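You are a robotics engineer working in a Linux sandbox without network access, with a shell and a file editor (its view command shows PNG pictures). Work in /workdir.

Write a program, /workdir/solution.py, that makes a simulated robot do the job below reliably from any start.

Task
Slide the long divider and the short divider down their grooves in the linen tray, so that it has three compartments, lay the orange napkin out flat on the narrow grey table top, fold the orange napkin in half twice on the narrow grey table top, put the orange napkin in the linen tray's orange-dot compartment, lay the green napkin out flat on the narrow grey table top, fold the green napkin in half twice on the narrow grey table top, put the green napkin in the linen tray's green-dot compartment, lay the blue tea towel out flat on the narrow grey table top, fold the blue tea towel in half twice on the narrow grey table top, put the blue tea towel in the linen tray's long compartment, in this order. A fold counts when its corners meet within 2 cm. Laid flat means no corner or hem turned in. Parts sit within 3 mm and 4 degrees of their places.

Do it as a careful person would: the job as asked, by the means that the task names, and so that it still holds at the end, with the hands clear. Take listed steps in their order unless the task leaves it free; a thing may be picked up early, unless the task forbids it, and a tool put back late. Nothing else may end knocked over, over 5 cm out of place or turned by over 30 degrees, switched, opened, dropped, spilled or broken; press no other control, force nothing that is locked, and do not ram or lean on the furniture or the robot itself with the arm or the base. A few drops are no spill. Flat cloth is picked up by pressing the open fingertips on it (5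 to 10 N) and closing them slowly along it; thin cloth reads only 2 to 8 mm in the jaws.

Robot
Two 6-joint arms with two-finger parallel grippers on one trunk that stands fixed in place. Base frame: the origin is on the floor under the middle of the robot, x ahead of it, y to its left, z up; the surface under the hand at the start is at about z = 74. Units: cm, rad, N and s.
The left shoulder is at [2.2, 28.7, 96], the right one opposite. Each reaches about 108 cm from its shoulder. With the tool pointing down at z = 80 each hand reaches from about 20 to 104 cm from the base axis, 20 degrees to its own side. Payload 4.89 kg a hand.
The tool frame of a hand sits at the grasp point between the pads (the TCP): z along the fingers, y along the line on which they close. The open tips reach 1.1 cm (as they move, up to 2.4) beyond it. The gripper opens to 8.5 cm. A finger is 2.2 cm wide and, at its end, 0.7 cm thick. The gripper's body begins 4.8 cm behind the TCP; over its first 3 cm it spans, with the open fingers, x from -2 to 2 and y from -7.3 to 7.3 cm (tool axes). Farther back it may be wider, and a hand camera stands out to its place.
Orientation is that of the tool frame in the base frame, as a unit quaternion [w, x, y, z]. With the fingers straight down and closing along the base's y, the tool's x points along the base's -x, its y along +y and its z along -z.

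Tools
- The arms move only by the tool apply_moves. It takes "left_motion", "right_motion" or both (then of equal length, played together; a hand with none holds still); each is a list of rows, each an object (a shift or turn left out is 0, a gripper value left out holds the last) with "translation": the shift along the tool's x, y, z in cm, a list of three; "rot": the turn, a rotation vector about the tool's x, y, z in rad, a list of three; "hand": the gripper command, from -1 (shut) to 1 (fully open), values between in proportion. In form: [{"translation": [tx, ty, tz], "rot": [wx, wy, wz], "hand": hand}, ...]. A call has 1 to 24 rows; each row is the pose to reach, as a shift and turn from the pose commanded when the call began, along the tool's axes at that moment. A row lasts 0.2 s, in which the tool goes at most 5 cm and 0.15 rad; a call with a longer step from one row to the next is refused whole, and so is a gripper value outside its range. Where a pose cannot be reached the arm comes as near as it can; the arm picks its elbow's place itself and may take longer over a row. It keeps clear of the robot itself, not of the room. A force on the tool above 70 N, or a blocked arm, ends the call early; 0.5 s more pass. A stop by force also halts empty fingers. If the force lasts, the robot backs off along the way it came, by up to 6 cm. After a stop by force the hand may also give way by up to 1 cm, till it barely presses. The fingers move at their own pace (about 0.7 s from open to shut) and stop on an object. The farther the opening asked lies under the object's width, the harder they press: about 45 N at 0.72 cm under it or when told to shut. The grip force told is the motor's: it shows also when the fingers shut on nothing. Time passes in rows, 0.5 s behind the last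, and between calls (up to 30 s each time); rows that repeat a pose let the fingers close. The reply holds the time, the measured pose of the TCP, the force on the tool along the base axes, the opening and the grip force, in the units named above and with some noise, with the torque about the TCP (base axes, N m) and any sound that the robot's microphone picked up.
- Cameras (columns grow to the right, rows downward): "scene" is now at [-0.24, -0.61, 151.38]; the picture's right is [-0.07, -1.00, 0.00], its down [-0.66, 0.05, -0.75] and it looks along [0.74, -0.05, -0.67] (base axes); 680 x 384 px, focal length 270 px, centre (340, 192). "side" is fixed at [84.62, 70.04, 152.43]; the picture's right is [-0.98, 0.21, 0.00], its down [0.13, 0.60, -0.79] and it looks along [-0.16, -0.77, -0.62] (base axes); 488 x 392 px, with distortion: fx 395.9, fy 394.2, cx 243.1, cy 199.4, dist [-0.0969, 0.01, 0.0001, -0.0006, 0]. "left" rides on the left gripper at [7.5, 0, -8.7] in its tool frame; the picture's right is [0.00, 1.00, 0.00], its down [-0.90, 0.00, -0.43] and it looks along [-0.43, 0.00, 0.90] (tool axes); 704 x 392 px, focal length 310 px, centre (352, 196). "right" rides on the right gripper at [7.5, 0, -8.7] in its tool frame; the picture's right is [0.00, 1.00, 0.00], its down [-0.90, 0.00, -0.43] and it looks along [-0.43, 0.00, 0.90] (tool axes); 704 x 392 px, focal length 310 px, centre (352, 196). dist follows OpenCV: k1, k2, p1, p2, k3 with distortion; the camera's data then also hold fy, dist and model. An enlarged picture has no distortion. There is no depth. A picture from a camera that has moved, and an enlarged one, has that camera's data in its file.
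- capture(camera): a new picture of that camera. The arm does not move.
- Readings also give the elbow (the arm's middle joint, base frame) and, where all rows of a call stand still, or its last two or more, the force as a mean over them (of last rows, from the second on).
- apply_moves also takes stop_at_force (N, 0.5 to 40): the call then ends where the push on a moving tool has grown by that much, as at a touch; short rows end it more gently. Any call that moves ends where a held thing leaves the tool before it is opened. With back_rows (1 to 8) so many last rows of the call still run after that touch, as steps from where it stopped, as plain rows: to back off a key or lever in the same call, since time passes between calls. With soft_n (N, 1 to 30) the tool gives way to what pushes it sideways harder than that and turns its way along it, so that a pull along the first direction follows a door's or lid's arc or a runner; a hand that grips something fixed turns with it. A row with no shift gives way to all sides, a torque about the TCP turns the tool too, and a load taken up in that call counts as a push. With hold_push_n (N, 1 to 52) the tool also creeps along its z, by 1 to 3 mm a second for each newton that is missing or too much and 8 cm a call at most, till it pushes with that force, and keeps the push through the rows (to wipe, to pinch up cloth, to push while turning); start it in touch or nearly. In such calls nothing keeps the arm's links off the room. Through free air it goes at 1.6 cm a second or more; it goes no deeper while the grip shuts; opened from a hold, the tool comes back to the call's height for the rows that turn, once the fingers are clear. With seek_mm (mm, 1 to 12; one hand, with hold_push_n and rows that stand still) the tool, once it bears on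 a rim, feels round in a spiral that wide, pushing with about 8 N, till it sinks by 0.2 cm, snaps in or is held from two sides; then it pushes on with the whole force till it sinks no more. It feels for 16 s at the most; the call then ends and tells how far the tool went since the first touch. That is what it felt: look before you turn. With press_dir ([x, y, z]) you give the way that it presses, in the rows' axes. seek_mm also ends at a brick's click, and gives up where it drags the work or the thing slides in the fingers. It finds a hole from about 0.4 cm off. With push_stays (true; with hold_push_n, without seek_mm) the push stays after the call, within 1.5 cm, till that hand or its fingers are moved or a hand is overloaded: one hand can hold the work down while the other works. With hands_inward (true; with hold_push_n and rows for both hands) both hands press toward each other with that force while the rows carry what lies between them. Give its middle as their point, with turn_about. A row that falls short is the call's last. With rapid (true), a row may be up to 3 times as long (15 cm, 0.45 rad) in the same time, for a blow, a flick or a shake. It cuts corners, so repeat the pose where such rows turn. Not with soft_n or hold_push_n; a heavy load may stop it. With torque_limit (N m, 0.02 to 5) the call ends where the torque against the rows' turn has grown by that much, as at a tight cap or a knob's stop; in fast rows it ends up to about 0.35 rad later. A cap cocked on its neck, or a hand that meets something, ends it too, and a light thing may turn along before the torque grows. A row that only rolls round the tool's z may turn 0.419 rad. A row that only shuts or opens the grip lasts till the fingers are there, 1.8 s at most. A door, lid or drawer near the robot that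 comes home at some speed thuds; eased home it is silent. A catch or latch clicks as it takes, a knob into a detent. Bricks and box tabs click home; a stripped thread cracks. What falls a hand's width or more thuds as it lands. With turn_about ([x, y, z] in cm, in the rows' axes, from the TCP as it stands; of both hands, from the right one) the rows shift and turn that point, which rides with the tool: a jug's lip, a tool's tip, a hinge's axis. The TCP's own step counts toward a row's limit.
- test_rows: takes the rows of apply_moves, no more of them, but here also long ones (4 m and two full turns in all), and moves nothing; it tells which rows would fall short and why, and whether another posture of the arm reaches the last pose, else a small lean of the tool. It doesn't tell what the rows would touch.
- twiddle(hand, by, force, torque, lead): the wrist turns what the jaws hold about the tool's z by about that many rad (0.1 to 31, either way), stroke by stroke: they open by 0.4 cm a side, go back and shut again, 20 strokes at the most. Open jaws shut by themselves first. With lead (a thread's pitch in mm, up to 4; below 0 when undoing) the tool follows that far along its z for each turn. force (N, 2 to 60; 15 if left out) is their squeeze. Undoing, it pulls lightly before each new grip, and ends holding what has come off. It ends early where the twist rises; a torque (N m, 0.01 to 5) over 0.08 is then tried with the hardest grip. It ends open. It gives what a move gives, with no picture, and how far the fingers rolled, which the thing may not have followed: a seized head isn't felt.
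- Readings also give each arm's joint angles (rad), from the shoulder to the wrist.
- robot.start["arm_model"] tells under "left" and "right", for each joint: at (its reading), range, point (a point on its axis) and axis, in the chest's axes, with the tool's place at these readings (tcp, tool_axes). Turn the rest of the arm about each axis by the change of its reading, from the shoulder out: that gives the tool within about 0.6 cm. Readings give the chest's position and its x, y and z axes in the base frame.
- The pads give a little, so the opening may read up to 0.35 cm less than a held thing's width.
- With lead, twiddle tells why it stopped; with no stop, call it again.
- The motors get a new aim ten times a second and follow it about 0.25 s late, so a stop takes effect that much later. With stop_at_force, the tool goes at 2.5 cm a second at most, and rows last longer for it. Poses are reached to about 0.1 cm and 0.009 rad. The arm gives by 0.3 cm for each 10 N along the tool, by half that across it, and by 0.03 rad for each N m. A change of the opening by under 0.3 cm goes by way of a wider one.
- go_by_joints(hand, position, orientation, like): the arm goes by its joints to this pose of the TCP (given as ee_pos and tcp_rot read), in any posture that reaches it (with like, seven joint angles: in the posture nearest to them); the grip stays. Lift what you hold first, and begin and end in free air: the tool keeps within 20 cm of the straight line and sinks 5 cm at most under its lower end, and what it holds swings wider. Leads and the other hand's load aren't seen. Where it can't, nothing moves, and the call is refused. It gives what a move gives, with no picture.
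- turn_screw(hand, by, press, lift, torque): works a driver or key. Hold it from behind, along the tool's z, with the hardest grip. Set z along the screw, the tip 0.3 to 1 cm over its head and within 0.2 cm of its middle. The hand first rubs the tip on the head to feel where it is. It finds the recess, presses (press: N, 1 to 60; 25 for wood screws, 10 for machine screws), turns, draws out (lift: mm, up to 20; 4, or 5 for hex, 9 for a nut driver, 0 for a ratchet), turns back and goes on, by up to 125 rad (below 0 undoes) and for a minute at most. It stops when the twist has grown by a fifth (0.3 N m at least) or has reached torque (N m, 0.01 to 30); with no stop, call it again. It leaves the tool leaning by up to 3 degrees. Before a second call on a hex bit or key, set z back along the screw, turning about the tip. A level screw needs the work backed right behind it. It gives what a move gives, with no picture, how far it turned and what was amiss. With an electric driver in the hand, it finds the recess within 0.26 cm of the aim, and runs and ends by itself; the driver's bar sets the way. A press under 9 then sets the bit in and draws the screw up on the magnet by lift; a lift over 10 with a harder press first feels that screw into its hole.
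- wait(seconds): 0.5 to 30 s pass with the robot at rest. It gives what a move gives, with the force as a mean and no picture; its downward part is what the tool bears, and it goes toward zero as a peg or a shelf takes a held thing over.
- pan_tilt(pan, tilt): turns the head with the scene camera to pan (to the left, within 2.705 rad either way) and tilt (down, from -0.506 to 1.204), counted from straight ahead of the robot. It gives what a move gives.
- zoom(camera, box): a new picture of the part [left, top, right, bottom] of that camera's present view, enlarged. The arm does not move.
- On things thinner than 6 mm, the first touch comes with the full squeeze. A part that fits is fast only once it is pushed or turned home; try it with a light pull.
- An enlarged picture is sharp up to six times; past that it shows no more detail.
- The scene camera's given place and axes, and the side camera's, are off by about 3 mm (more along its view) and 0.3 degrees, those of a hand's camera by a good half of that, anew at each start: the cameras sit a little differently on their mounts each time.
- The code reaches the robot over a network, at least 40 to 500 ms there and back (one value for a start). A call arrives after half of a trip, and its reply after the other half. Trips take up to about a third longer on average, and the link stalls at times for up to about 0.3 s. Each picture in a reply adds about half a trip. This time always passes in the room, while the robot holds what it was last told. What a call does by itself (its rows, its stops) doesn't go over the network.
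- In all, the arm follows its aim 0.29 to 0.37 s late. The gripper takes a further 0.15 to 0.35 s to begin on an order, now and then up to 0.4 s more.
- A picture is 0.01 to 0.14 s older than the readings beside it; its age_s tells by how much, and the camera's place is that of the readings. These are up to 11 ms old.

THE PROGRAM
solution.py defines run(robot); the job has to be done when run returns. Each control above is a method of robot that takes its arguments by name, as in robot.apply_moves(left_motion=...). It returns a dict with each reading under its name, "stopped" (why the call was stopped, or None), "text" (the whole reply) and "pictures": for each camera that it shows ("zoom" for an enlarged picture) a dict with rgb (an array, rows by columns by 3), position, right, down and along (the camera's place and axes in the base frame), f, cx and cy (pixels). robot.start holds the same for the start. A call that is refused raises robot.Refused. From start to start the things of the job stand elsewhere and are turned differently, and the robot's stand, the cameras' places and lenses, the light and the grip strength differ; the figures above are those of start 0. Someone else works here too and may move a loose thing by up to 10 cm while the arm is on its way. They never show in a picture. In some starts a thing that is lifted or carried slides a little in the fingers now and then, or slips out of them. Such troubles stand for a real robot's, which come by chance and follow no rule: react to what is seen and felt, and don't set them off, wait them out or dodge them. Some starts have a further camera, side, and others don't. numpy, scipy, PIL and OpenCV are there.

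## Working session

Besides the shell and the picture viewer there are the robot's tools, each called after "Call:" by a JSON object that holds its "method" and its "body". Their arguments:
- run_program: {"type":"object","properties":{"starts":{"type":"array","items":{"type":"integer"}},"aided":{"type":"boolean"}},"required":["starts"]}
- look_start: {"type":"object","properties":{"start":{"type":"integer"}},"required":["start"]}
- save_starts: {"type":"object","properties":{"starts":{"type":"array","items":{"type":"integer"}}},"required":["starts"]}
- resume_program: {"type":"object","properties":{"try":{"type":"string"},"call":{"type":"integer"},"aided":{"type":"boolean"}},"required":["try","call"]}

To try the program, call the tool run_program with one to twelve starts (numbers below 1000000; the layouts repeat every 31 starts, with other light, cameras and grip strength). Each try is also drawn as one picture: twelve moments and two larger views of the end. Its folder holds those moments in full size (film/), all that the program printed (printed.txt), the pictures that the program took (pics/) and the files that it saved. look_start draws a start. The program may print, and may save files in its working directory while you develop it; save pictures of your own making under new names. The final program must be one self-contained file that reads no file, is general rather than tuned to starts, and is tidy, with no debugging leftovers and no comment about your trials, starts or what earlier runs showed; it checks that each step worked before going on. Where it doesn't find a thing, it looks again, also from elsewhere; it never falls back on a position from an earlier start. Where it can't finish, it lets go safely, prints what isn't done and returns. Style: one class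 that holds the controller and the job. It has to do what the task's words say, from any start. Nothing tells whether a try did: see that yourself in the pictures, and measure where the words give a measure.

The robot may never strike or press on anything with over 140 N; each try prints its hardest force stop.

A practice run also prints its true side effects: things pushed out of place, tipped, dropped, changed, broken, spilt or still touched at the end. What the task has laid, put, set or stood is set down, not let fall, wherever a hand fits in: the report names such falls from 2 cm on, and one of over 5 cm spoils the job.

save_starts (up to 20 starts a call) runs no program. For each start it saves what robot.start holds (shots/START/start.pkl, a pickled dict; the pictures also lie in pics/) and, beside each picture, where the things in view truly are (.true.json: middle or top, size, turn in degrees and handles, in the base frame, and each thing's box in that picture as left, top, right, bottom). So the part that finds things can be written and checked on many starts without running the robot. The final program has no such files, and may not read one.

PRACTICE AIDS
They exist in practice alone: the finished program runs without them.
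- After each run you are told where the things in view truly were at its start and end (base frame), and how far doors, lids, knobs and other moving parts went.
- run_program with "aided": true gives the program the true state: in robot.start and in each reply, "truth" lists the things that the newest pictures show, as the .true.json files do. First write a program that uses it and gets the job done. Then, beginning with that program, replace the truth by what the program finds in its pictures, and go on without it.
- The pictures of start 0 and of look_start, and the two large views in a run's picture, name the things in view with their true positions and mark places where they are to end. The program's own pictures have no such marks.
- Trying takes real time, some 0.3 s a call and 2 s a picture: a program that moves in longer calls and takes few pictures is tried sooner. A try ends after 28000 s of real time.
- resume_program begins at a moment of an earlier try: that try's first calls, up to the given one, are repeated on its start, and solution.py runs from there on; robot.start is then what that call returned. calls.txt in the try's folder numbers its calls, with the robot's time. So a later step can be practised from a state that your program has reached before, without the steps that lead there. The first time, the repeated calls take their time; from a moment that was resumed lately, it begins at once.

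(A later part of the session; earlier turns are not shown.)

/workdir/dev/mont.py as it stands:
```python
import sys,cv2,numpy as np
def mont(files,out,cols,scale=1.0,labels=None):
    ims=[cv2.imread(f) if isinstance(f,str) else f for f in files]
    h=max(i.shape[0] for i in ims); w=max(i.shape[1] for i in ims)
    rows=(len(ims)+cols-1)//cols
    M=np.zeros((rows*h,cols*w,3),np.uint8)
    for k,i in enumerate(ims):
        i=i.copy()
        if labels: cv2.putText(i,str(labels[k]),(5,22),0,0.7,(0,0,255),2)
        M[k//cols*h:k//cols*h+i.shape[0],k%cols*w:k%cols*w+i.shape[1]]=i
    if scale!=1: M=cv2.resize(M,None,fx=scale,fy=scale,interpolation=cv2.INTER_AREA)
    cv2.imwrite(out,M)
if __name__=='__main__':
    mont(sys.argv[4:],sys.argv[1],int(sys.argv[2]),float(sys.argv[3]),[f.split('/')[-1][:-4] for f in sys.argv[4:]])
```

Call:
{"method": "run_program", "body": {"starts": [1,3,9,11], "aided": true}}

```text
start 1: the program ran to its end; ended at 24 s after 19 calls; force stops 0; side effects: green napkin is still touched; picture: runs/004_start1/film.png
truly, at the start (base frame, cm): linen tray middle [83.5, -62.6, 76.5], turned 96.0 degrees; long divider middle [67.0, -8.7, 76.9], turned -1.0 degrees; short divider middle [70.7, -8.8, 76.9], turned -1.0 degrees; orange napkin middle [81.4, -20.6, 75.9]; narrow grey table top top [83.3, -27.0, 74.0], turned -90.0 degrees; linen tray's orange-dot compartment top [75.5, -72.9, 74.6], turned 96.0 degrees; green napkin middle [74.5, 22.8, 75.8]; linen tray's green-dot compartment top [93.3, -71.1, 74.6], turned 96.0 degrees; blue tea towel middle [88.2, 5.3, 76.0]; linen tray's long compartment top [82.6, -53.6, 74.6], turned 96.0 degrees; divider stand middle [69.0, -8.8, 74.8], turned -1.0 degrees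; door middle [5.0, -97.2, 99.9], turned to 0.0 degrees (shut 0.0, open 100.0)
truly, at the end (base frame, cm): linen tray middle [83.5, -62.6, 76.5], turned 96.0 degrees; long divider middle [67.0, -8.7, 76.9], turned -1.0 degrees; short divider middle [70.7, -8.8, 76.9], turned -1.0 degrees; orange napkin middle [81.4, -20.6, 75.9]; narrow grey table top top [83.3, -27.0, 74.0], turned -90.0 degrees; linen tray's orange-dot compartment top [75.5, -72.9, 74.6], turned 96.0 degrees; green napkin middle [69.4, 14.7, 107.5]; linen tray's green-dot compartment top [93.3, -71.1, 74.6], turned 96.0 degrees; blue tea towel middle [88.2, 5.3, 76.0]; linen tray's long compartment top [82.6, -53.6, 74.6], turned 96.0 degrees; divider stand middle [69.0, -8.8, 74.8], turned -1.0 degrees
truly, parts that move: door turns from 0 (shut) to 100 (open) degrees: 0 at the start, 0 to 0 on the way, 0 at the end
abs start 1797909242.6047
[apply_moves] real 4.0 clock 3.0 stopped None []
[capture] real 1.5 clock None stopped None ['right']
[apply_moves] real 2.5 clock 5.1 stopped None []
[capture] real 2.1 clock None stopped None ['right']
[zoom] real 1.4 clock None stopped None ['zoom']
[apply_moves] real 5.0 clock 9.2 stopped None []
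[capture] real 1.2 clock None stopped None ['right']
[zoom] real 1.1 clock None stopped None ['zoom']
[capture] real 1.3 clock None stopped None ['scene']
[apply_moves] real 4.2 clock 12.7 stopped None []
[capture] real 1.3 clock None stopped None ['left']
[apply_moves] real 4.3 clock 14.3 stopped None []
[apply_moves] real 5.4 clock 15.8 stopped stopped in row 4 (left hand): the force on the tool changed by as much as was asked; the commanded pose now lies on the row's line, as far along as the tool got []
left [78.01, 32.45, 76.36] F [-1.4, -0.5, 1.9] gap 4.04 gf 0.1
[apply_moves] real 10.2 clock 18.2 stopped None []
left [77.98, 32.4, 76.54] F [2.0, -0.7, 6.1] gap 0.12 gf 31.8
[capture] real 1.9 clock None stopped None ['left']
[apply_moves] real 21.1 clock 22.8 stopped None []
left [72.14, 15.02, 121.77] F [-0.4, 0.0, 0.3] gap 0.08 gf 30.6
[capture] real 2.3 clock None stopped None ['scene']
[{'name': 'green napkin', 'centre': [69.4, 15.4, 107.6], 'corners': [[62.5, 19.4, 98.7], [62.5, 16.3, 98.5], [72.5, 10.0, 115.7], [77.2, 18.4, 95.9]], 'top_z': 123.3}]
[zoom] real 1.7 clock None stopped None ['zoom']
[capture] real 2.4 clock None stopped None ['side']
abs end 1797909317.3240793

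start 3: the program ran to its end; ended at 26 s after 19 calls; force stops 0; side effects: green napkin is still touched; picture: runs/004_start3/film.png
truly, at the start (base frame, cm): linen tray middle [82.7, -62.4, 76.5], turned 81.0 degrees; long divider middle [70.4, -7.8, 76.9], turned -5.0 degrees; short divider middle [74.1, -8.1, 76.9], turned -5.0 degrees; orange napkin middle [82.8, -18.2, 76.0]; narrow grey table top top [83.3, -27.0, 74.0], turned -90.0 degrees; linen tray's orange-dot compartment top [72.4, -70.3, 74.6], turned 81.0 degrees; green napkin middle [74.5, 22.8, 75.8]; linen tray's green-dot compartment top [90.1, -73.1, 74.6], turned 81.0 degrees; blue tea towel middle [88.2, 5.3, 76.0]; linen tray's long compartment top [84.1, -53.4, 74.6], turned 81.0 degrees; divider stand middle [72.4, -8.0, 74.8], turned -5.0 degrees
truly, at the end (base frame, cm): linen tray middle [82.7, -62.4, 76.5], turned 81.0 degrees; long divider middle [70.4, -7.8, 76.9], turned -5.0 degrees; short divider middle [74.1, -8.1, 76.9], turned -5.0 degrees; orange napkin middle [82.8, -18.2, 76.0]; narrow grey table top top [83.3, -27.0, 74.0], turned -90.0 degrees; linen tray's orange-dot compartment top [72.4, -70.3, 74.6], turned 81.0 degrees; green napkin middle [68.7, 13.8, 107.2]; linen tray's green-dot compartment top [90.1, -73.1, 74.6], turned 81.0 degrees; blue tea towel middle [88.2, 5.3, 76.0]; linen tray's long compartment top [84.1, -53.4, 74.6], turned 81.0 degrees; divider stand middle [72.4, -8.0, 74.8], turned -5.0 degrees
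abs start 1797909243.1583033
[apply_moves] real 4.2 clock 3.1 stopped None []
[capture] real 1.4 clock None stopped None ['right']
[apply_moves] real 2.7 clock 5.3 stopped None []
[capture] real 2.2 clock None stopped None ['right']
[zoom] real 1.3 clock None stopped None ['zoom']
[apply_moves] real 6.0 clock 10.3 stopped None []
[capture] real 1.2 clock None stopped None ['right']
[zoom] real 1.4 clock None stopped None ['zoom']
[capture] real 1.3 clock None stopped None ['scene']
[apply_moves] real 4.5 clock 14.8 stopped None []
[capture] real 1.4 clock None stopped None ['left']
[apply_moves] real 3.2 clock 16.3 stopped None []
[apply_moves] real 6.9 clock 17.8 stopped stopped in row 4 (left hand): the force on the tool changed by as much as was asked; the commanded pose now lies on the row's line, as far along as the tool got []
left [77.82, 32.35, 76.4] F [-0.4, -0.3, 0.6] gap 4.0 gf 0.3
[apply_moves] real 11.5 clock 20.5 stopped None []
left [77.85, 32.4, 76.53] F [0.2, -0.3, 6.4] gap 0.2 gf 21.3
[capture] real 1.9 clock None stopped None ['left']
[apply_moves] real 21.5 clock 24.7 stopped None []
left [71.98, 14.9, 121.76] F [0.4, 0.2, 0.3] gap 0.16 gf 20.4
[capture] real 1.8 clock None stopped None ['scene']
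[{'name': 'green napkin', 'centre': [68.6, 14.1, 107.3], 'corners': [[66.6, 20.6, 103.9], [63.3, 12.9, 98.1], [71.2, 9.4, 95.3], [72.9, 16.5, 116.8]], 'top_z': 122.1}]
[zoom] real 2.1 clock None stopped None ['zoom']
[capture] real 2.7 clock None stopped None ['side']
abs end 1797909322.559634

start 9: the program ran to its end; ended at 24 s after 19 calls; force stops 0; side effects: green napkin is still touched; picture: runs/004_start9/film.png
truly, at the start (base frame, cm): linen tray middle [82.6, -56.0, 76.5], turned -90.0 degrees; long divider middle [61.2, -33.3, 76.4], turned -3.0 degrees; short divider middle [68.4, -16.0, 76.9], turned 0.0 degrees; orange napkin middle [83.7, -21.7, 76.1]; narrow grey table top top [83.3, -27.0, 74.0], turned -90.0 degrees; linen tray's orange-dot compartment top [91.5, -46.5, 74.6], turned -90.0 degrees; green napkin middle [74.5, 22.8, 75.8]; linen tray's green-dot compartment top [73.6, -46.5, 74.6], turned -90.0 degrees; blue tea towel middle [88.2, 5.3, 76.0]; linen tray's long compartment top [82.6, -65.0, 74.6], turned -90.0 degrees; door middle [5.0, -97.2, 99.9], turned to 0.0 degrees (shut 0.0, open 100.0); divider stand middle [66.7, -16.0, 74.8], turned 0.0 degrees
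truly, at the end (base frame, cm): linen tray middle [82.6, -56.0, 76.5], turned -90.0 degrees; long divider middle [61.2, -33.3, 76.4], turned -3.0 degrees; short divider middle [68.4, -16.0, 76.9], turned 0.0 degrees; orange napkin middle [83.7, -21.7, 76.1]; narrow grey table top top [83.3, -27.0, 74.0], turned -90.0 degrees; linen tray's orange-dot compartment top [91.5, -46.5, 74.6], turned -90.0 degrees; green napkin middle [69.1, 15.3, 107.1]; linen tray's green-dot compartment top [73.6, -46.5, 74.6], turned -90.0 degrees; blue tea towel middle [88.2, 5.3, 76.0]; linen tray's long compartment top [82.6, -65.0, 74.6], turned -90.0 degrees; divider stand middle [66.7, -16.0, 74.8], turned 0.0 degrees
truly, parts that move: door turns from 0 (shut) to 100 (open) degrees: 0 at the start, 0 to 0 on the way, 0 at the end
abs start 1797909243.8184772
[apply_moves] real 5.6 clock 4.1 stopped None []
[capture] real 1.4 clock None stopped None ['right']
[apply_moves] real 4.5 clock 7.1 stopped None []
[capture] real 1.9 clock None stopped None ['right']
[zoom] real 0.9 clock None stopped None ['zoom']
[apply_moves] real 4.3 clock 10.5 stopped None []
[capture] real 1.4 clock None stopped None ['right']
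[zoom] real 1.2 clock None stopped None ['zoom']
[capture] real 1.1 clock None stopped None ['scene']
[apply_moves] real 3.9 clock 13.8 stopped None []
[capture] real 1.4 clock None stopped None ['left']
[apply_moves] real 3.5 clock 15.3 stopped None []
[apply_moves] real 5.7 clock 16.8 stopped stopped in row 4 (left hand): the force on the tool changed by as much as was asked; the commanded pose now lies on the row's line, as far along as the tool got []
left [77.92, 32.6, 76.41] F [-0.3, 0.1, 1.7] gap 3.99 gf 0.0
[apply_moves] real 12.1 clock 19.4 stopped None []
left [77.95, 32.61, 76.56] F [0.4, -0.4, 6.0] gap 0.06 gf 30.5
[capture] real 1.7 clock None stopped None ['left']
[apply_moves] real 20.6 clock 23.6 stopped None []
left [71.96, 14.94, 121.64] F [-0.2, -0.5, 0.2] gap 0.06 gf 29.6
[capture] real 2.1 clock None stopped None ['scene']
[{'name': 'green napkin', 'centre': [69.1, 14.4, 107.1], 'corners': [[63.6, 19.2, 97.7], [62.0, 16.6, 98.1], [72.5, 9.6, 115.7], [76.8, 14.3, 95.4]], 'top_z': 122.9}]
[zoom] real 2.3 clock None stopped None ['zoom']
[capture] real 2.1 clock None stopped None ['side']
abs end 1797909321.5861297

start 11: the program ran to its end; ended at 23 s after 19 calls; force stops 0; side effects: none; picture: runs/004_start11/film.png
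truly, at the start (base frame, cm): linen tray middle [83.8, -66.3, 76.5], turned -6.0 degrees; long divider middle [65.1, -16.9, 76.9], turned -2.0 degrees; short divider middle [68.8, -17.1, 76.9], turned -2.0 degrees; orange napkin middle [90.2, -26.9, 76.0]; narrow grey table top top [83.3, -32.0, 74.0], turned -90.0 degrees; linen tray's orange-dot compartment top [75.3, -56.4, 74.6], turned -6.0 degrees; green napkin middle [74.5, 17.8, 75.8]; linen tray's green-dot compartment top [73.4, -74.2, 74.6], turned -6.0 degrees; blue tea towel middle [88.2, 0.3, 76.0]; linen tray's long compartment top [92.8, -67.3, 74.6], turned -6.0 degrees; divider stand middle [67.1, -17.0, 74.8], turned -2.0 degrees
truly, at the end (base frame, cm): linen tray middle [83.8, -66.3, 76.5], turned -6.0 degrees; long divider middle [65.1, -16.9, 76.9], turned -2.0 degrees; short divider middle [68.8, -17.1, 76.9], turned -2.0 degrees; orange napkin middle [90.2, -26.9, 76.0]; narrow grey table top top [83.3, -32.0, 74.0], turned -90.0 degrees; linen tray's orange-dot compartment top [75.3, -56.4, 74.6], turned -6.0 degrees; green napkin middle [74.0, 18.0, 75.4]; linen tray's green-dot compartment top [73.4, -74.2, 74.6], turned -6.0 degrees; blue tea towel middle [88.2, 0.3, 76.0]; linen tray's long compartment top [92.8, -67.3, 74.6], turned -6.0 degrees; divider stand middle [67.1, -17.0, 74.8], turned -2.0 degrees
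abs start 1797909242.3228915
[apply_moves] real 3.7 clock 2.8 stopped None []
[capture] real 1.5 clock None stopped None ['right']
[apply_moves] real 2.8 clock 5.0 stopped None []
[capture] real 1.4 clock None stopped None ['right']
[zoom] real 1.7 clock None stopped None ['zoom']
[apply_moves] real 4.8 clock 8.8 stopped None []
[capture] real 1.3 clock None stopped None ['right']
[zoom] real 1.1 clock None stopped None ['zoom']
[capture] real 1.1 clock None stopped None ['scene']
[apply_moves] real 4.6 clock 12.4 stopped None []
[capture] real 1.2 clock None stopped None ['left']
[apply_moves] real 3.3 clock 13.8 stopped None []
[apply_moves] real 5.9 clock 15.3 stopped stopped in row 4 (left hand): the force on the tool changed by as much as was asked; the commanded pose now lies on the row's line, as far along as the tool got []
left [77.8, 27.54, 76.4] F [-0.3, -0.2, 2.0] gap 3.99 gf 0.8
[apply_moves] real 11.3 clock 17.7 stopped None []
left [77.83, 27.49, 76.53] F [-1.0, 0.1, 6.5] gap 0.0 gf 28.7
[capture] real 1.9 clock None stopped None ['left']
[apply_moves] real 9.5 clock 22.0 stopped None []
left [72.01, 14.7, 121.63] F [-0.6, -0.1, 0.3] gap 0.0 gf 28.6
[capture] real 2.0 clock None stopped None ['scene']
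[{'name': 'green napkin', 'centre': [74.0, 18.0, 75.4], 'corners': [[79.2, 29.1, 74.3], [64.0, 18.9, 74.1], [72.0, 6.4, 74.1], [84.4, 15.7, 74.1]], 'top_z': 79.1}]
[zoom] real 1.1 clock None stopped None ['zoom']
[capture] real 1.7 clock None stopped None ['side']
abs end 1797909304.1331704
```

```bash
cd /workdir; grep abs runs/*/printed.txt
```

```text
runs/004_start1/printed.txt:abs start 1797909242.6047
runs/004_start1/printed.txt:abs end 1797909317.3240793
runs/004_start11/printed.txt:abs start 1797909242.3228915
runs/004_start11/printed.txt:abs end 1797909304.1331704
runs/004_start3/printed.txt:abs start 1797909243.1583033
runs/004_start3/printed.txt:abs end 1797909322.559634
runs/004_start9/printed.txt:abs start 1797909243.8184772
runs/004_start9/printed.txt:abs end 1797909321.5861297
```

```bash
cd /workdir; ls runs/004_start1/pics/*.png; python3 dev/mont.py dev/m1.png 2 1 $(ls runs/004_start11/pics/*.png | sed -n '5,9p') $(ls runs/004_start9/pics/*.png | sed -n '8p')
```

```text
runs/004_start1/pics/000_left.png
runs/004_start1/pics/000_right.png
runs/004_start1/pics/000_scene.png
runs/004_start1/pics/000_side.png
runs/004_start1/pics/002_right.png
runs/004_start1/pics/005_right.png
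runs/004_start1/pics/006_zoom.png
runs/004_start1/pics/008_right.png
runs/004_start1/pics/009_zoom.png
runs/004_start1/pics/010_scene.png
runs/004_start1/pics/012_left.png
runs/004_start1/pics/017_left.png
runs/004_start1/pics/020_scene.png
runs/004_start1/pics/021_zoom.png
runs/004_start1/pics/022_side.png
```

View /workdir/dev/m1.png

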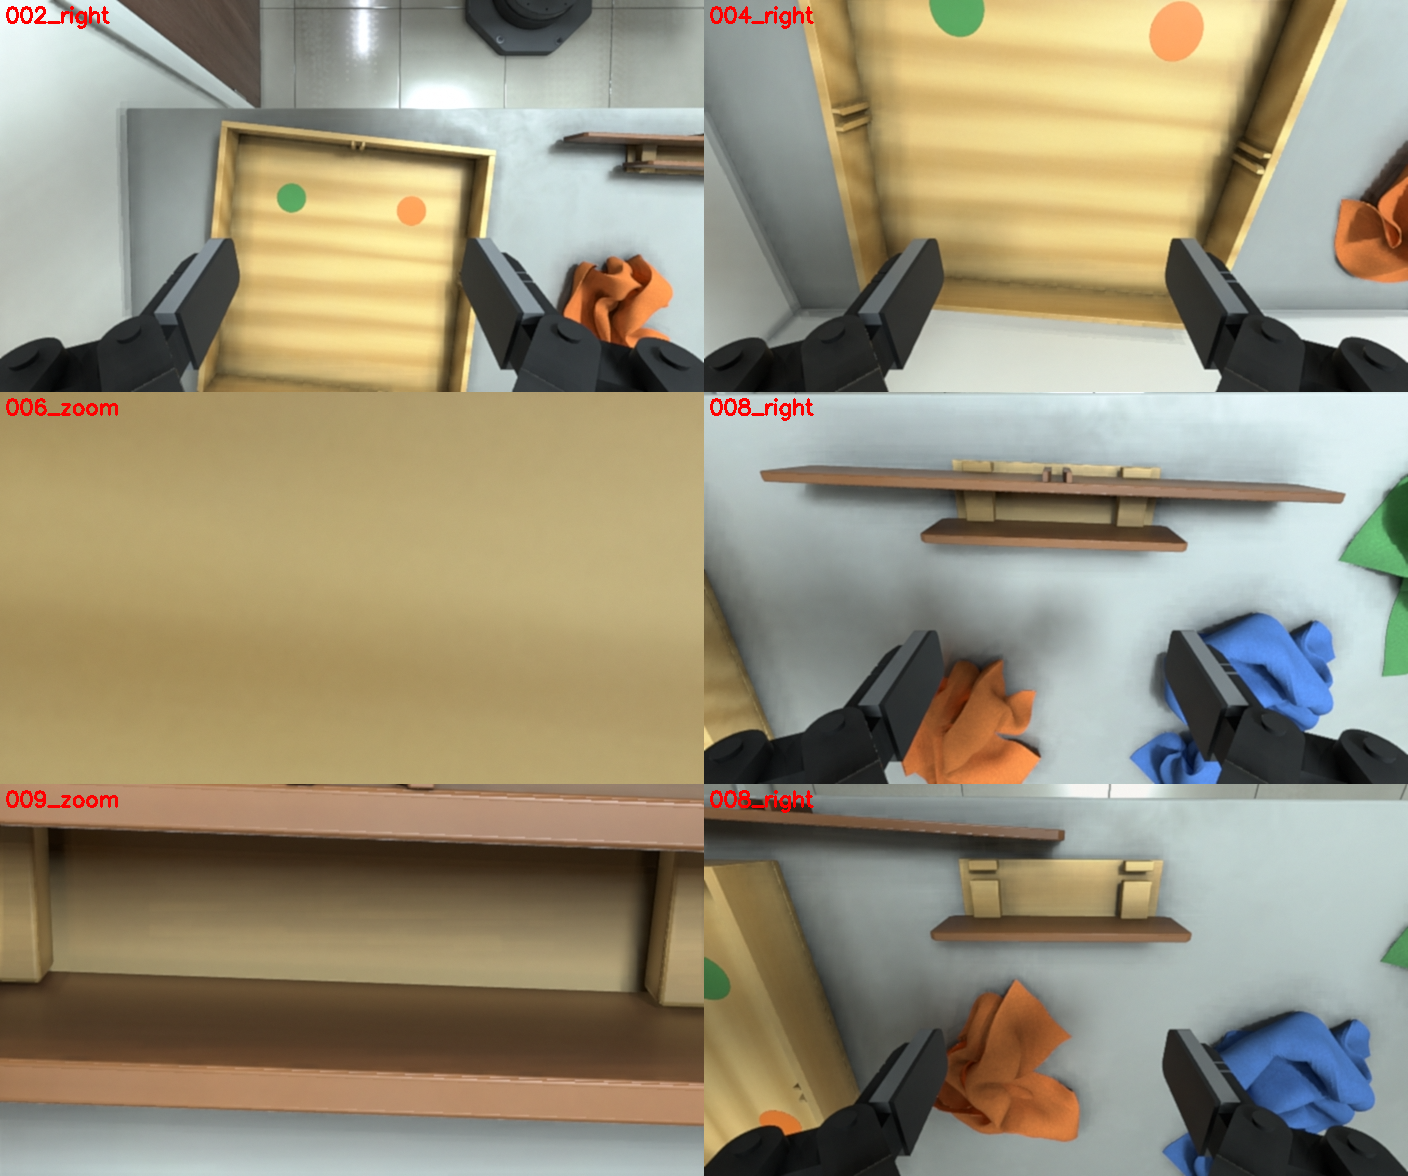

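```bash
cd /workdir; python3 dev/mont.py dev/m1.png 3 0.8 $(for s in 1 3 11; do ls runs/004_start$s/pics/*.png | sed -n '11,12p;14p'; done)
```

```text
(no output)
```

View /workdir/dev/m1.png

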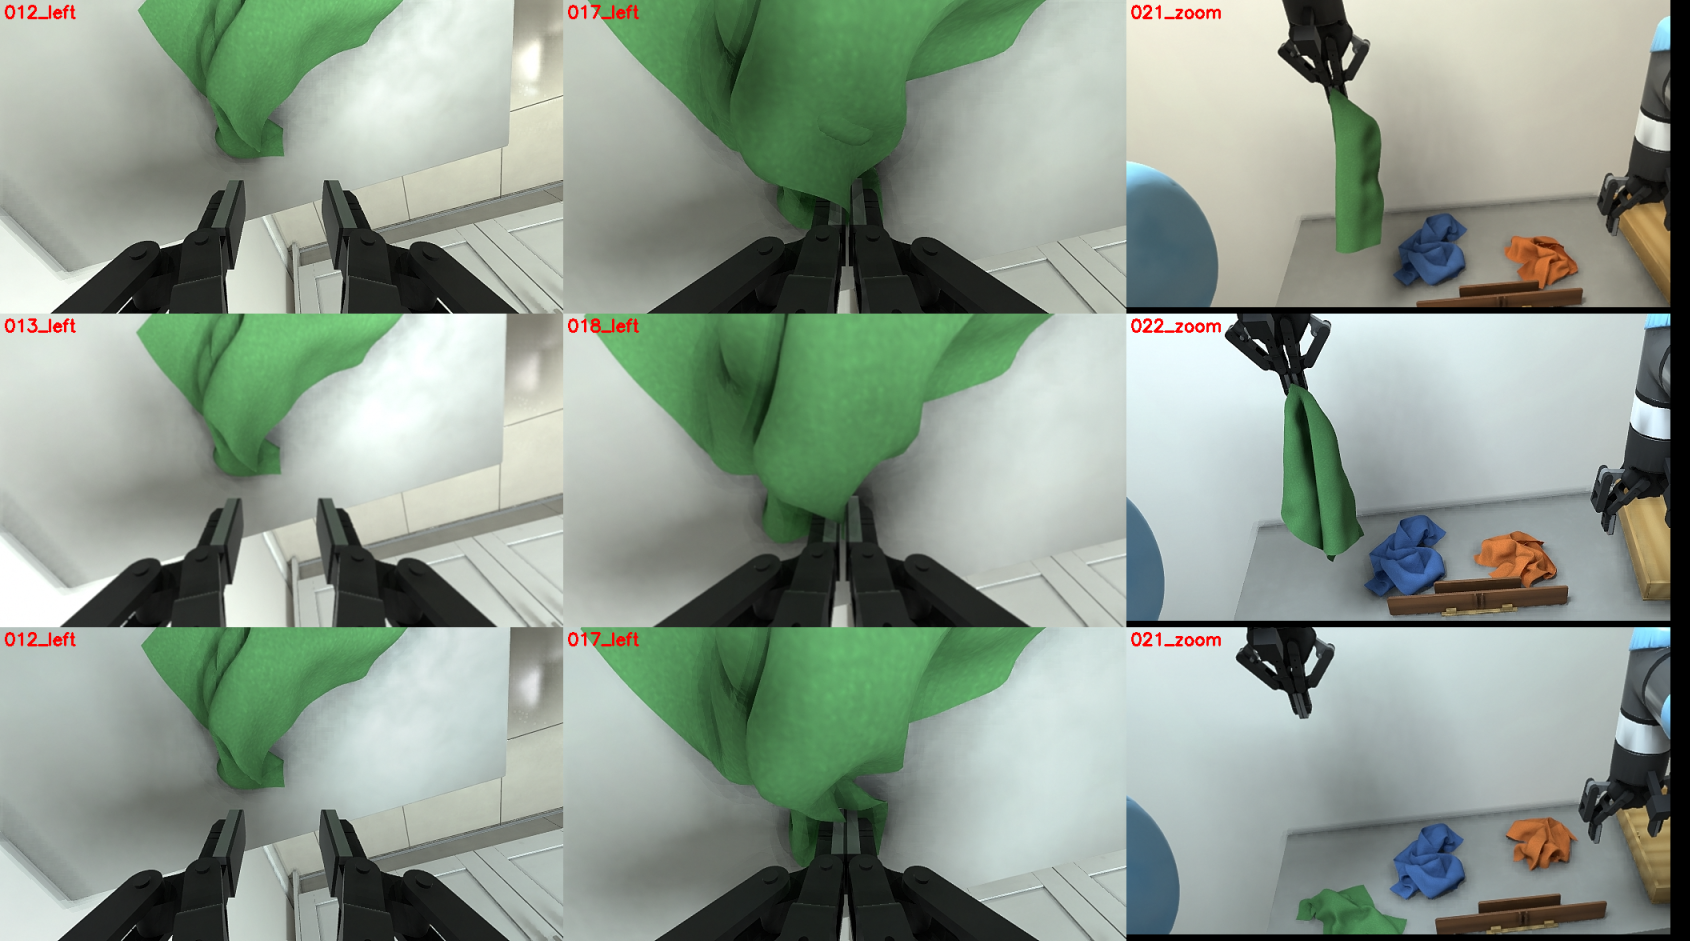

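```bash
cd /workdir; cat > src/base1.py <<'E'
import time, pickle, json
import cv2
import numpy as np
from scipy.spatial.transform import Rotation as Rot

HANDS=('left','right')
OTHER={'left':'right','right':'left'}
SIDE={'left':1,'right':-1}
TABLE=74.0
def rot(axis,a):
    return Rot.from_rotvec(np.asarray(axis,float)/np.linalg.norm(axis)*a).as_matrix()
DOWN=np.diag([-1.,1.,-1.])
def down(yaw=0.,tilt=0.,toward=None):
    """tool down, turned by yaw, fingers leaning by tilt toward azimuth"""
    if toward is None: toward=yaw
    return rot([np.sin(toward),-np.cos(toward),0],tilt)@rot([0,0,1],yaw)@DOWN
def unit(v):
    v=np.asarray(v,float); return v/max(np.linalg.norm(v),1e-9)
def wrap(a,period=2*np.pi): return (a+period/2)%period-period/2
def xyz(p,z): return np.array([p[0],p[1],z],float)
def reach(h,p,R):
    """stretch (max 81.7), roll joint, sine of wrist 2"""
    W=np.asarray(p,float)-24.2*R[:,2]; B=np.array([6,42*SIDE[h],96.])
    w=W-B; r=np.hypot(w[0],w[1])
    phi=np.arctan2(w[1],w[0])+SIDE[h]*np.arcsin(min(1,13.4/r))
    u=np.array([np.cos(phi),np.sin(phi),0]); n=np.array([-u[1],u[0],0])
    a=np.cross(R[:,2],n); s=np.linalg.norm(a); a/=s
    q=w-10*a
    return np.hypot(q@u,q[2]),np.arctan2(a@R[:,1],-a@R[:,0]),s
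def azim(h,p): return np.arctan2(p[1]-42*SIDE[h],p[0]-6)

STARTS={(81.7,-57.0):0,(83.5,-62.6):1,(82.7,-57.8):2,(82.7,-62.4):3,(81.3,-57.6):4,(82.3,-64.7):5,(84.8,-63.9):6,(81.9,-59.8):7,(81.3,-58.1):8,(82.6,-56.0):9,(83.2,-55.7):10,(83.8,-66.3):11,(84.5,-72.0):12,(82.3,-59.2):13,(83.1,-60.2):14,(82.8,-67.0):15,(82.5,-59.1):16,(81.8,-58.0):17,(84.6,-55.6):18,(85.8,-57.3):19,(81.7,-56.9):20,(83.2,-60.3):21,(82.8,-65.2):22,(82.8,-58.3):23,(80.9,-72.8):24,(84.0,-57.9):25,(83.2,-59.5):26,(85.8,-59.2):27,(82.6,-56.3):28,(83.0,-63.5):29,(82.9,-55.8):30}
class Base:
    def __init__(self,robot):
        self.robot=robot; self.now=robot.start; self.T={}
        self.t0=time.time(); self.f=open('log.txt','w'); self.np=0
        self.take_truth(robot.start)
        if 'linen tray' in self.T:
            c=self.T['linen tray']['centre']
            self.layout=STARTS[min(STARTS,key=lambda k:np.hypot(k[0]-c[0],k[1]-c[1]))]
    def take_truth(self,r):
        for t in r.get('truth',[]): self.T[t['name']]=t
    def log(self,*a):
        print(f"{self.now['clock']:6.1f} {time.time()-self.t0:5.0f}",*[np.round(x,2).tolist() if isinstance(x,(np.ndarray,float)) else x for x in a],file=self.f,flush=True)
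    def pose(self,h):
        w,x,y,z=self.now[h+'_tcp_rot']
        return np.array(self.now[h+'_ee_pos'],float),Rot.from_quat([x,y,z,w]).as_matrix()
    def call(self,name,**kw):
        r=getattr(self.robot,name)(**kw)
        if 'left_ee_pos' in r: self.now=r
        self.last=r; self.take_truth(r)
        if r.get('stopped'): self.log('   stopped',r['stopped'][:150])
        return r
    def snap(self,tag,camera,box=None):
        r=self.call('zoom',camera=camera,box=[int(v) for v in box]) if box is not None else self.call('capture',camera=camera)
        pic=list(r['pictures'].values())[0]
        self.np+=1; name=f'p{self.np:03d}_{tag}'
        cv2.imwrite(name+'.jpg',pic['rgb'][:,:,::-1],[cv2.IMWRITE_JPEG_QUALITY,95])
        meta={k:(v.tolist() if isinstance(v,np.ndarray) else v) for k,v in pic.items() if k!='rgb'}
        meta['truth']=self.T; meta['now']={k:v for k,v in self.now.items() if k.startswith(('left_','right_','clock'))}
        json.dump(meta,open(name+'.json','w'))
        return pic
    def scene_zoom(self,tag,centre,half):
        pic=self.robot.start['pictures']['scene']
        d=np.asarray(centre)-pic['position']; z=d@pic['along']
        u=pic['cx']+pic['f']*(d@pic['right'])/z; v=pic['cy']+pic['f']*(d@pic['down'])/z
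        hh=pic['f']*half/z; v=np.clip(v,hh,384-hh)
        return self.snap(tag,'scene',[u-hh*1.77,v-hh,u+hh*1.77,v+hh])
    def play(self,paths,**opt):
        n=max(len(p) for p in paths.values())
        for a in range(0,n,24):
            kw={}
            for h,path in paths.items():
                p0,R0=self.pose(h); rows=[]; pp=np.zeros(3); pw=np.zeros(3)
                for k in range(a,min(n,a+24)):
                    p,R,g=path[min(k,len(path)-1)]
                    t=R0.T@(p-p0); w=Rot.from_matrix(R0.T@R).as_rotvec()
                    lim=3 if opt.get('rapid') else 1
                    d=np.linalg.norm(t-pp)
                    if d>4.95*lim: t=pp+(t-pp)*4.95*lim/d
                    dw=(Rot.from_rotvec(pw).inv()*Rot.from_rotvec(w)).as_rotvec(); d=np.linalg.norm(dw)
                    if d>0.148*lim: w=(Rot.from_rotvec(pw)*Rot.from_rotvec(dw*0.148*lim/d)).as_rotvec()
                    pp,pw=t,w
                    row={'translation':np.round(t,4).tolist(),'rot':np.round(w,5).tolist()}
                    if g is not None: row['hand']=float(np.clip(g/4.25-1,-1,1))
                    rows.append(row)
                kw[h+'_motion']=rows
            r=self.call('apply_moves',**kw,**opt)
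            if r['stopped']: break
        else:
            for h,path in paths.items():
                e=np.linalg.norm(path[-1][0]-self.pose(h)[0])
                if e>1.2: self.log('   short',h,e,path[-1][0],np.array(reach(h,*path[-1][:2])))
        return r
    def move(self,step=4.8,turn=0.145,hold=0,opt={},**goals):
        goals={h:(g if isinstance(g,list) else [g]) for h,g in goals.items()}
        cur={h:self.pose(h) for h in goals}
        paths={h:[] for h in goals}
        for i in range(max(len(g) for g in goals.values())):
            seg={}; n=1
            for h,g in goals.items():
                p,R,gap=(tuple(g[min(i,len(g)-1)])+(None,None))[:3]
                p=cur[h][0] if p is None else np.array(p,float); R=cur[h][1] if R is None else R
                w=Rot.from_matrix(cur[h][1].T@R).as_rotvec()
                n=max(n,int(np.ceil(np.linalg.norm(p-cur[h][0])/step)),int(np.ceil(np.linalg.norm(w)/turn)))
                seg[h]=(p,R,gap,w)
            for h,(p,R,gap,w) in seg.items():
                for k in range(1,n+1):
                    paths[h].append((cur[h][0]+(p-cur[h][0])*k/n,cur[h][1]@Rot.from_rotvec(w*k/n).as_matrix(),gap))
                cur[h]=(p,R)
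        for h in paths: paths[h]+= [paths[h][-1]]*hold
        return self.play(paths,**opt)
    def show(self,tag,*hs):
        n=self.now
        for h in hs: self.log(tag,h,n[h+'_ee_pos'],'F',n[h+'_contact_force'],'gap',n[h+'_finger_gap'],'gf',n[h+'_grip_force'])
    def lean(self,h,p,yaw,limit=78.5,least=0.):
        """least lean about the closing axis that reaches the finger tips to p"""
        s=1 if np.cos(yaw-azim(h,p))>0 else -1
        for t in np.arange(least,1.6,0.05):
            R=down(yaw,s*t)
            if reach(h,np.asarray(p)-2.4*R[:,2],R)[0]<limit: break
        return R
    def pinch(self,spots,gap=4.0,push=7,closing=3,above=8):
        """spots: hand -> (xy, yaw)"""
        g1={}; 
        for h,(p,yaw) in spots.items():
            tip=xyz(p,TABLE); R=self.lean(h,tip+[0,0,3],yaw)
            lift=0.7+1.1*abs(R[2,0])
            q=tip+[0,0,lift]-2.2*R[:,2]
            g1[h]=[(q+[0,0,above],R,gap),(q,R,gap)]
        self.move(**g1)
        paths={h:[(*self.pose(h),gap)]*3+[(*self.pose(h),gap*(1-k/closing)) for k in range(1,closing+1)] for h in spots}
        self.play(paths,hold_push_n=push)
        self.show('pinched',*spots)
    def corners(self,name): return np.array(self.T[name]['corners'])
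    def rest(self,h): return ([52,38*SIDE[h],105],down(0),8.5)
    def overhead(self,h,c,height=48):
        yaw=0. if h=='left' else 0.3
        R=down(yaw,-0.2)
        along=R@np.array([-0.43,0,0.9]); cam=xyz(c,TABLE)-along*height/abs(along[2])
        return (cam-R@np.array([7.5,0,-8.7]),R,8.5)
E
cat > src/e3.py <<'E'
NAMES=['orange napkin','green napkin','blue tea towel']
def run(robot):
    b=Base(robot)
    v={0:0,1:1,2:2,3:3,4:4,7:5,8:6,10:7,13:8,14:9,16:10,17:11}[b.layout]
    name=NAMES[v%3]; air=(v//3)%2==0
    b.log('variant',v,name,air)
    for n in NAMES[1:]:
        if n!=name:
            c=np.array(b.T[n]['centre'])
            b.move(left=(xyz(c,92),down(0),6),right=b.rest('right'))
            b.pinch({'left':(c,0.)},gap=6,closing=1)
            b.move(left=[(xyz(c,100),),([45,40,100],down(0)),(None,None,8.5)])
    c=np.array(b.T[name]['centre'])
    A='right' if name==NAMES[0] else 'left'; B=OTHER[A]
    b.move(**{A:(xyz(c,92),down(0),3),B:b.rest(B)})
    b.pinch({A:(c,0.)},gap=3,closing=1)
    big=name==NAMES[2]
    def hang(h,z,roll=0.,y=8):
        p=np.array([76,y,z]); return (p,down(azim(h,p),0.75)@rot([0,0,1],roll))
    b.move(**{A:[(xyz(c,105),),hang(A,132 if big else 122)]},hold=3)
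    b.scene_zoom('hang0',[76,8,110],25)
    def take(h,tip,inward,tag):
        R=down(azim(h,tip),1.25)
        p=tip+inward-R[:,2]*0.9
        b.move(**{h:(p-R[:,2]*14,R,7)})
        b.snap(tag+'_pre',h)
        k=b.corners(name); tip=k[np.argmin(np.linalg.norm(k-tip,axis=1))]
        p=tip+inward-R[:,2]*0.9
        b.move(**{h:[(p,R,7),(p,R,0)]},step=3)
        b.show(tag,h)
        b.snap(tag+'_post',h)
    k=b.corners(name); b.log(k,b.pose(A)[0]); i=int(np.argmin(k[:,2]))
    take(B,k[i],np.array([0,0,1.5]),'low')
    pa,Ra=b.pose(A); pb,Rb=b.pose(B); d=np.linalg.norm(pa-pb)
    mid=(pa[2]+pb[2])/2+5
    b.move(**{A:[([76,8+SIDE[A]*16,pa[2]-3],),([76,8+SIDE[A]*16,mid],),(None,None,8.5),([62,8+SIDE[A]*30,mid],down(azim(A,[76,8]),1.2))],
              B:[(pb+[0,0,6],),(xyz([76,8-SIDE[A]*max(0,d*0.7-16)],mid),hang(B,mid)[1]),(None,),(None,)]})
    top=140 if big else 126
    Rl=down(azim(A,[76,8]),1.57)
    b.move(**{B:hang(B,top),A:(np.array([76,8,top-33])-Rl[:,2]*32,Rl,8.5)},hold=3)
    for roll in (0,0.8,1.6):
        if roll: b.move(**{B:hang(B,top,roll*SIDE[B])},hold=3)
        b.scene_zoom('hang1',[76,8,top-24],30)
        b.snap('hang1',A)
        b.log('hang',b.corners(name),b.pose(B)[0])
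    b.move(**{B:hang(B,top)},hold=3)
    b.scene_zoom('hang1',[76,8,top-24],30)
    k=b.corners(name); pb=b.pose(B)[0]
    dist=np.linalg.norm(k-pb,axis=1); o=np.argsort(dist); i=o[0]
    def lay(width,length):
        y=20 if not big else 14
        Rh={h:down(SIDE[h]*-0.35,0.9) for h in HANDS}; Rd={h:down(SIDE[h]*-0.35,0.5) for h in HANDS}
        b.move(**{h:([80,y+SIDE[h]*(width/2-3),TABLE+length+5],Rh[h]) for h in HANDS})
        b.move(**{h:([96,y+SIDE[h]*(width/2-1.5),TABLE+length+4],Rh[h]) for h in HANDS},hold=2)
        b.scene_zoom('two',[96,y,92],30); b.log('two',b.corners(name)); b.show('two',*HANDS)
        b.move(**{h:[([91,y+SIDE[h]*(width/2-1.5),TABLE+length-3],Rh[h]),([72,y+SIDE[h]*(width/2-1.5),TABLE+10],Rd[h]),([63,y+SIDE[h]*(width/2-1.5),TABLE+7.5],Rd[h]),(None,None,5)] for h in HANDS},step=3.5)
        b.move(**{h:([57,y+SIDE[h]*(width/2),TABLE+15],) for h in HANDS})
        b.move(left=b.overhead('left',[83,y]),right=b.rest('right'))
        b.snap('laid','left'); b.log('laid',b.corners(name))
    if air:
        j=min(o[1:3],key=lambda j:dist[j]) if not big else o[2]
        if not big: j=min(o[1:3],key=lambda j:(k[j]-pb)@Rl[:,2])
        inward=unit(xyz(pb-k[j],0))*1.2+[0,0,0.3]
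        take(A,k[j],inward,'side')
        lay(dist[j],dist[o[1]] if big else dist[j])
    else:
        L=dist.max()
        s=SIDE[B]; y0=-8 if s>0 else 36; y1=36 if s>0 else -6
        b.move(**{A:b.rest(A)})
        R=b.lean(B,[86,y0,TABLE+L+3],azim(B,[86,y0]),least=0.7)
        b.move(**{B:[([84,y0,TABLE+L+3],R),([84,y0+s*8,TABLE+L-6],R),([84,y1-s*6,TABLE+12],b.lean(B,[84,y1,TABLE+10],azim(B,[84,y1]))),([84,y1,TABLE+3.5],),(None,None,6),([80,y1,TABLE+14],)]})
        b.move(left=b.overhead('left',[83,16]),right=b.rest('right'))
        b.snap('dragged','left'); b.log('dragged',b.corners(name))
        b.scene_zoom('dragged',[83,16,74],22)
E
cat src/base1.py src/e3.py > solution.py; python3 -c "
import sys; sys.path.insert(0,'src')
from base1 import *
print(reach('left',[54.24,14.17,102.83],down(0)),reach('right',[64.51,-39.18,108],down(0)))
for h in HANDS:
  for z in (122,140):
    p=[76,8,z]; print(h,z,reach(h,p,down(azim(h,p),0.75)))
  print(reach(h,[96,20+SIDE[h]*14,109],down(SIDE[h]*-0.35,0.9)))
"
```

```text
(np.float64(53.8868096813076), np.float64(-0.2802733623285625), np.float64(1.0)) (np.float64(59.344411579219305), np.float64(-0.1826391028064637), np.float64(1.0))
left 122 (np.float64(64.17034559608476), np.float64(0.1623971174384615), np.float64(0.9888455808056142))
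left 140 (np.float64(75.98104599610475), np.float64(0.1623971174384615), np.float64(0.9888455808056142))
(np.float64(67.45475057608323), np.float64(0.33891831355701274), np.float64(0.9223238153396619))
right 122 (np.float64(71.18936608010893), np.float64(-0.1427348643343727), np.float64(0.9913331792986284))
right 140 (np.float64(81.99072316554869), np.float64(-0.1427348643343727), np.float64(0.9913331792986284))
(np.float64(78.61154114031075), np.float64(0.006276198096314541), np.float64(0.9999687257167319))
```

```bash
cd /workdir; sed -i 's/return (p,down(azim(h,p),0.75)@rot(\[0,0,1\],roll))/return (p,down(azim(h,p),1.0 if big else 0.75)@rot([0,0,1],roll))/' src/e3.py; cat src/base1.py src/e3.py > solution.py
```

```text
(no output)
```

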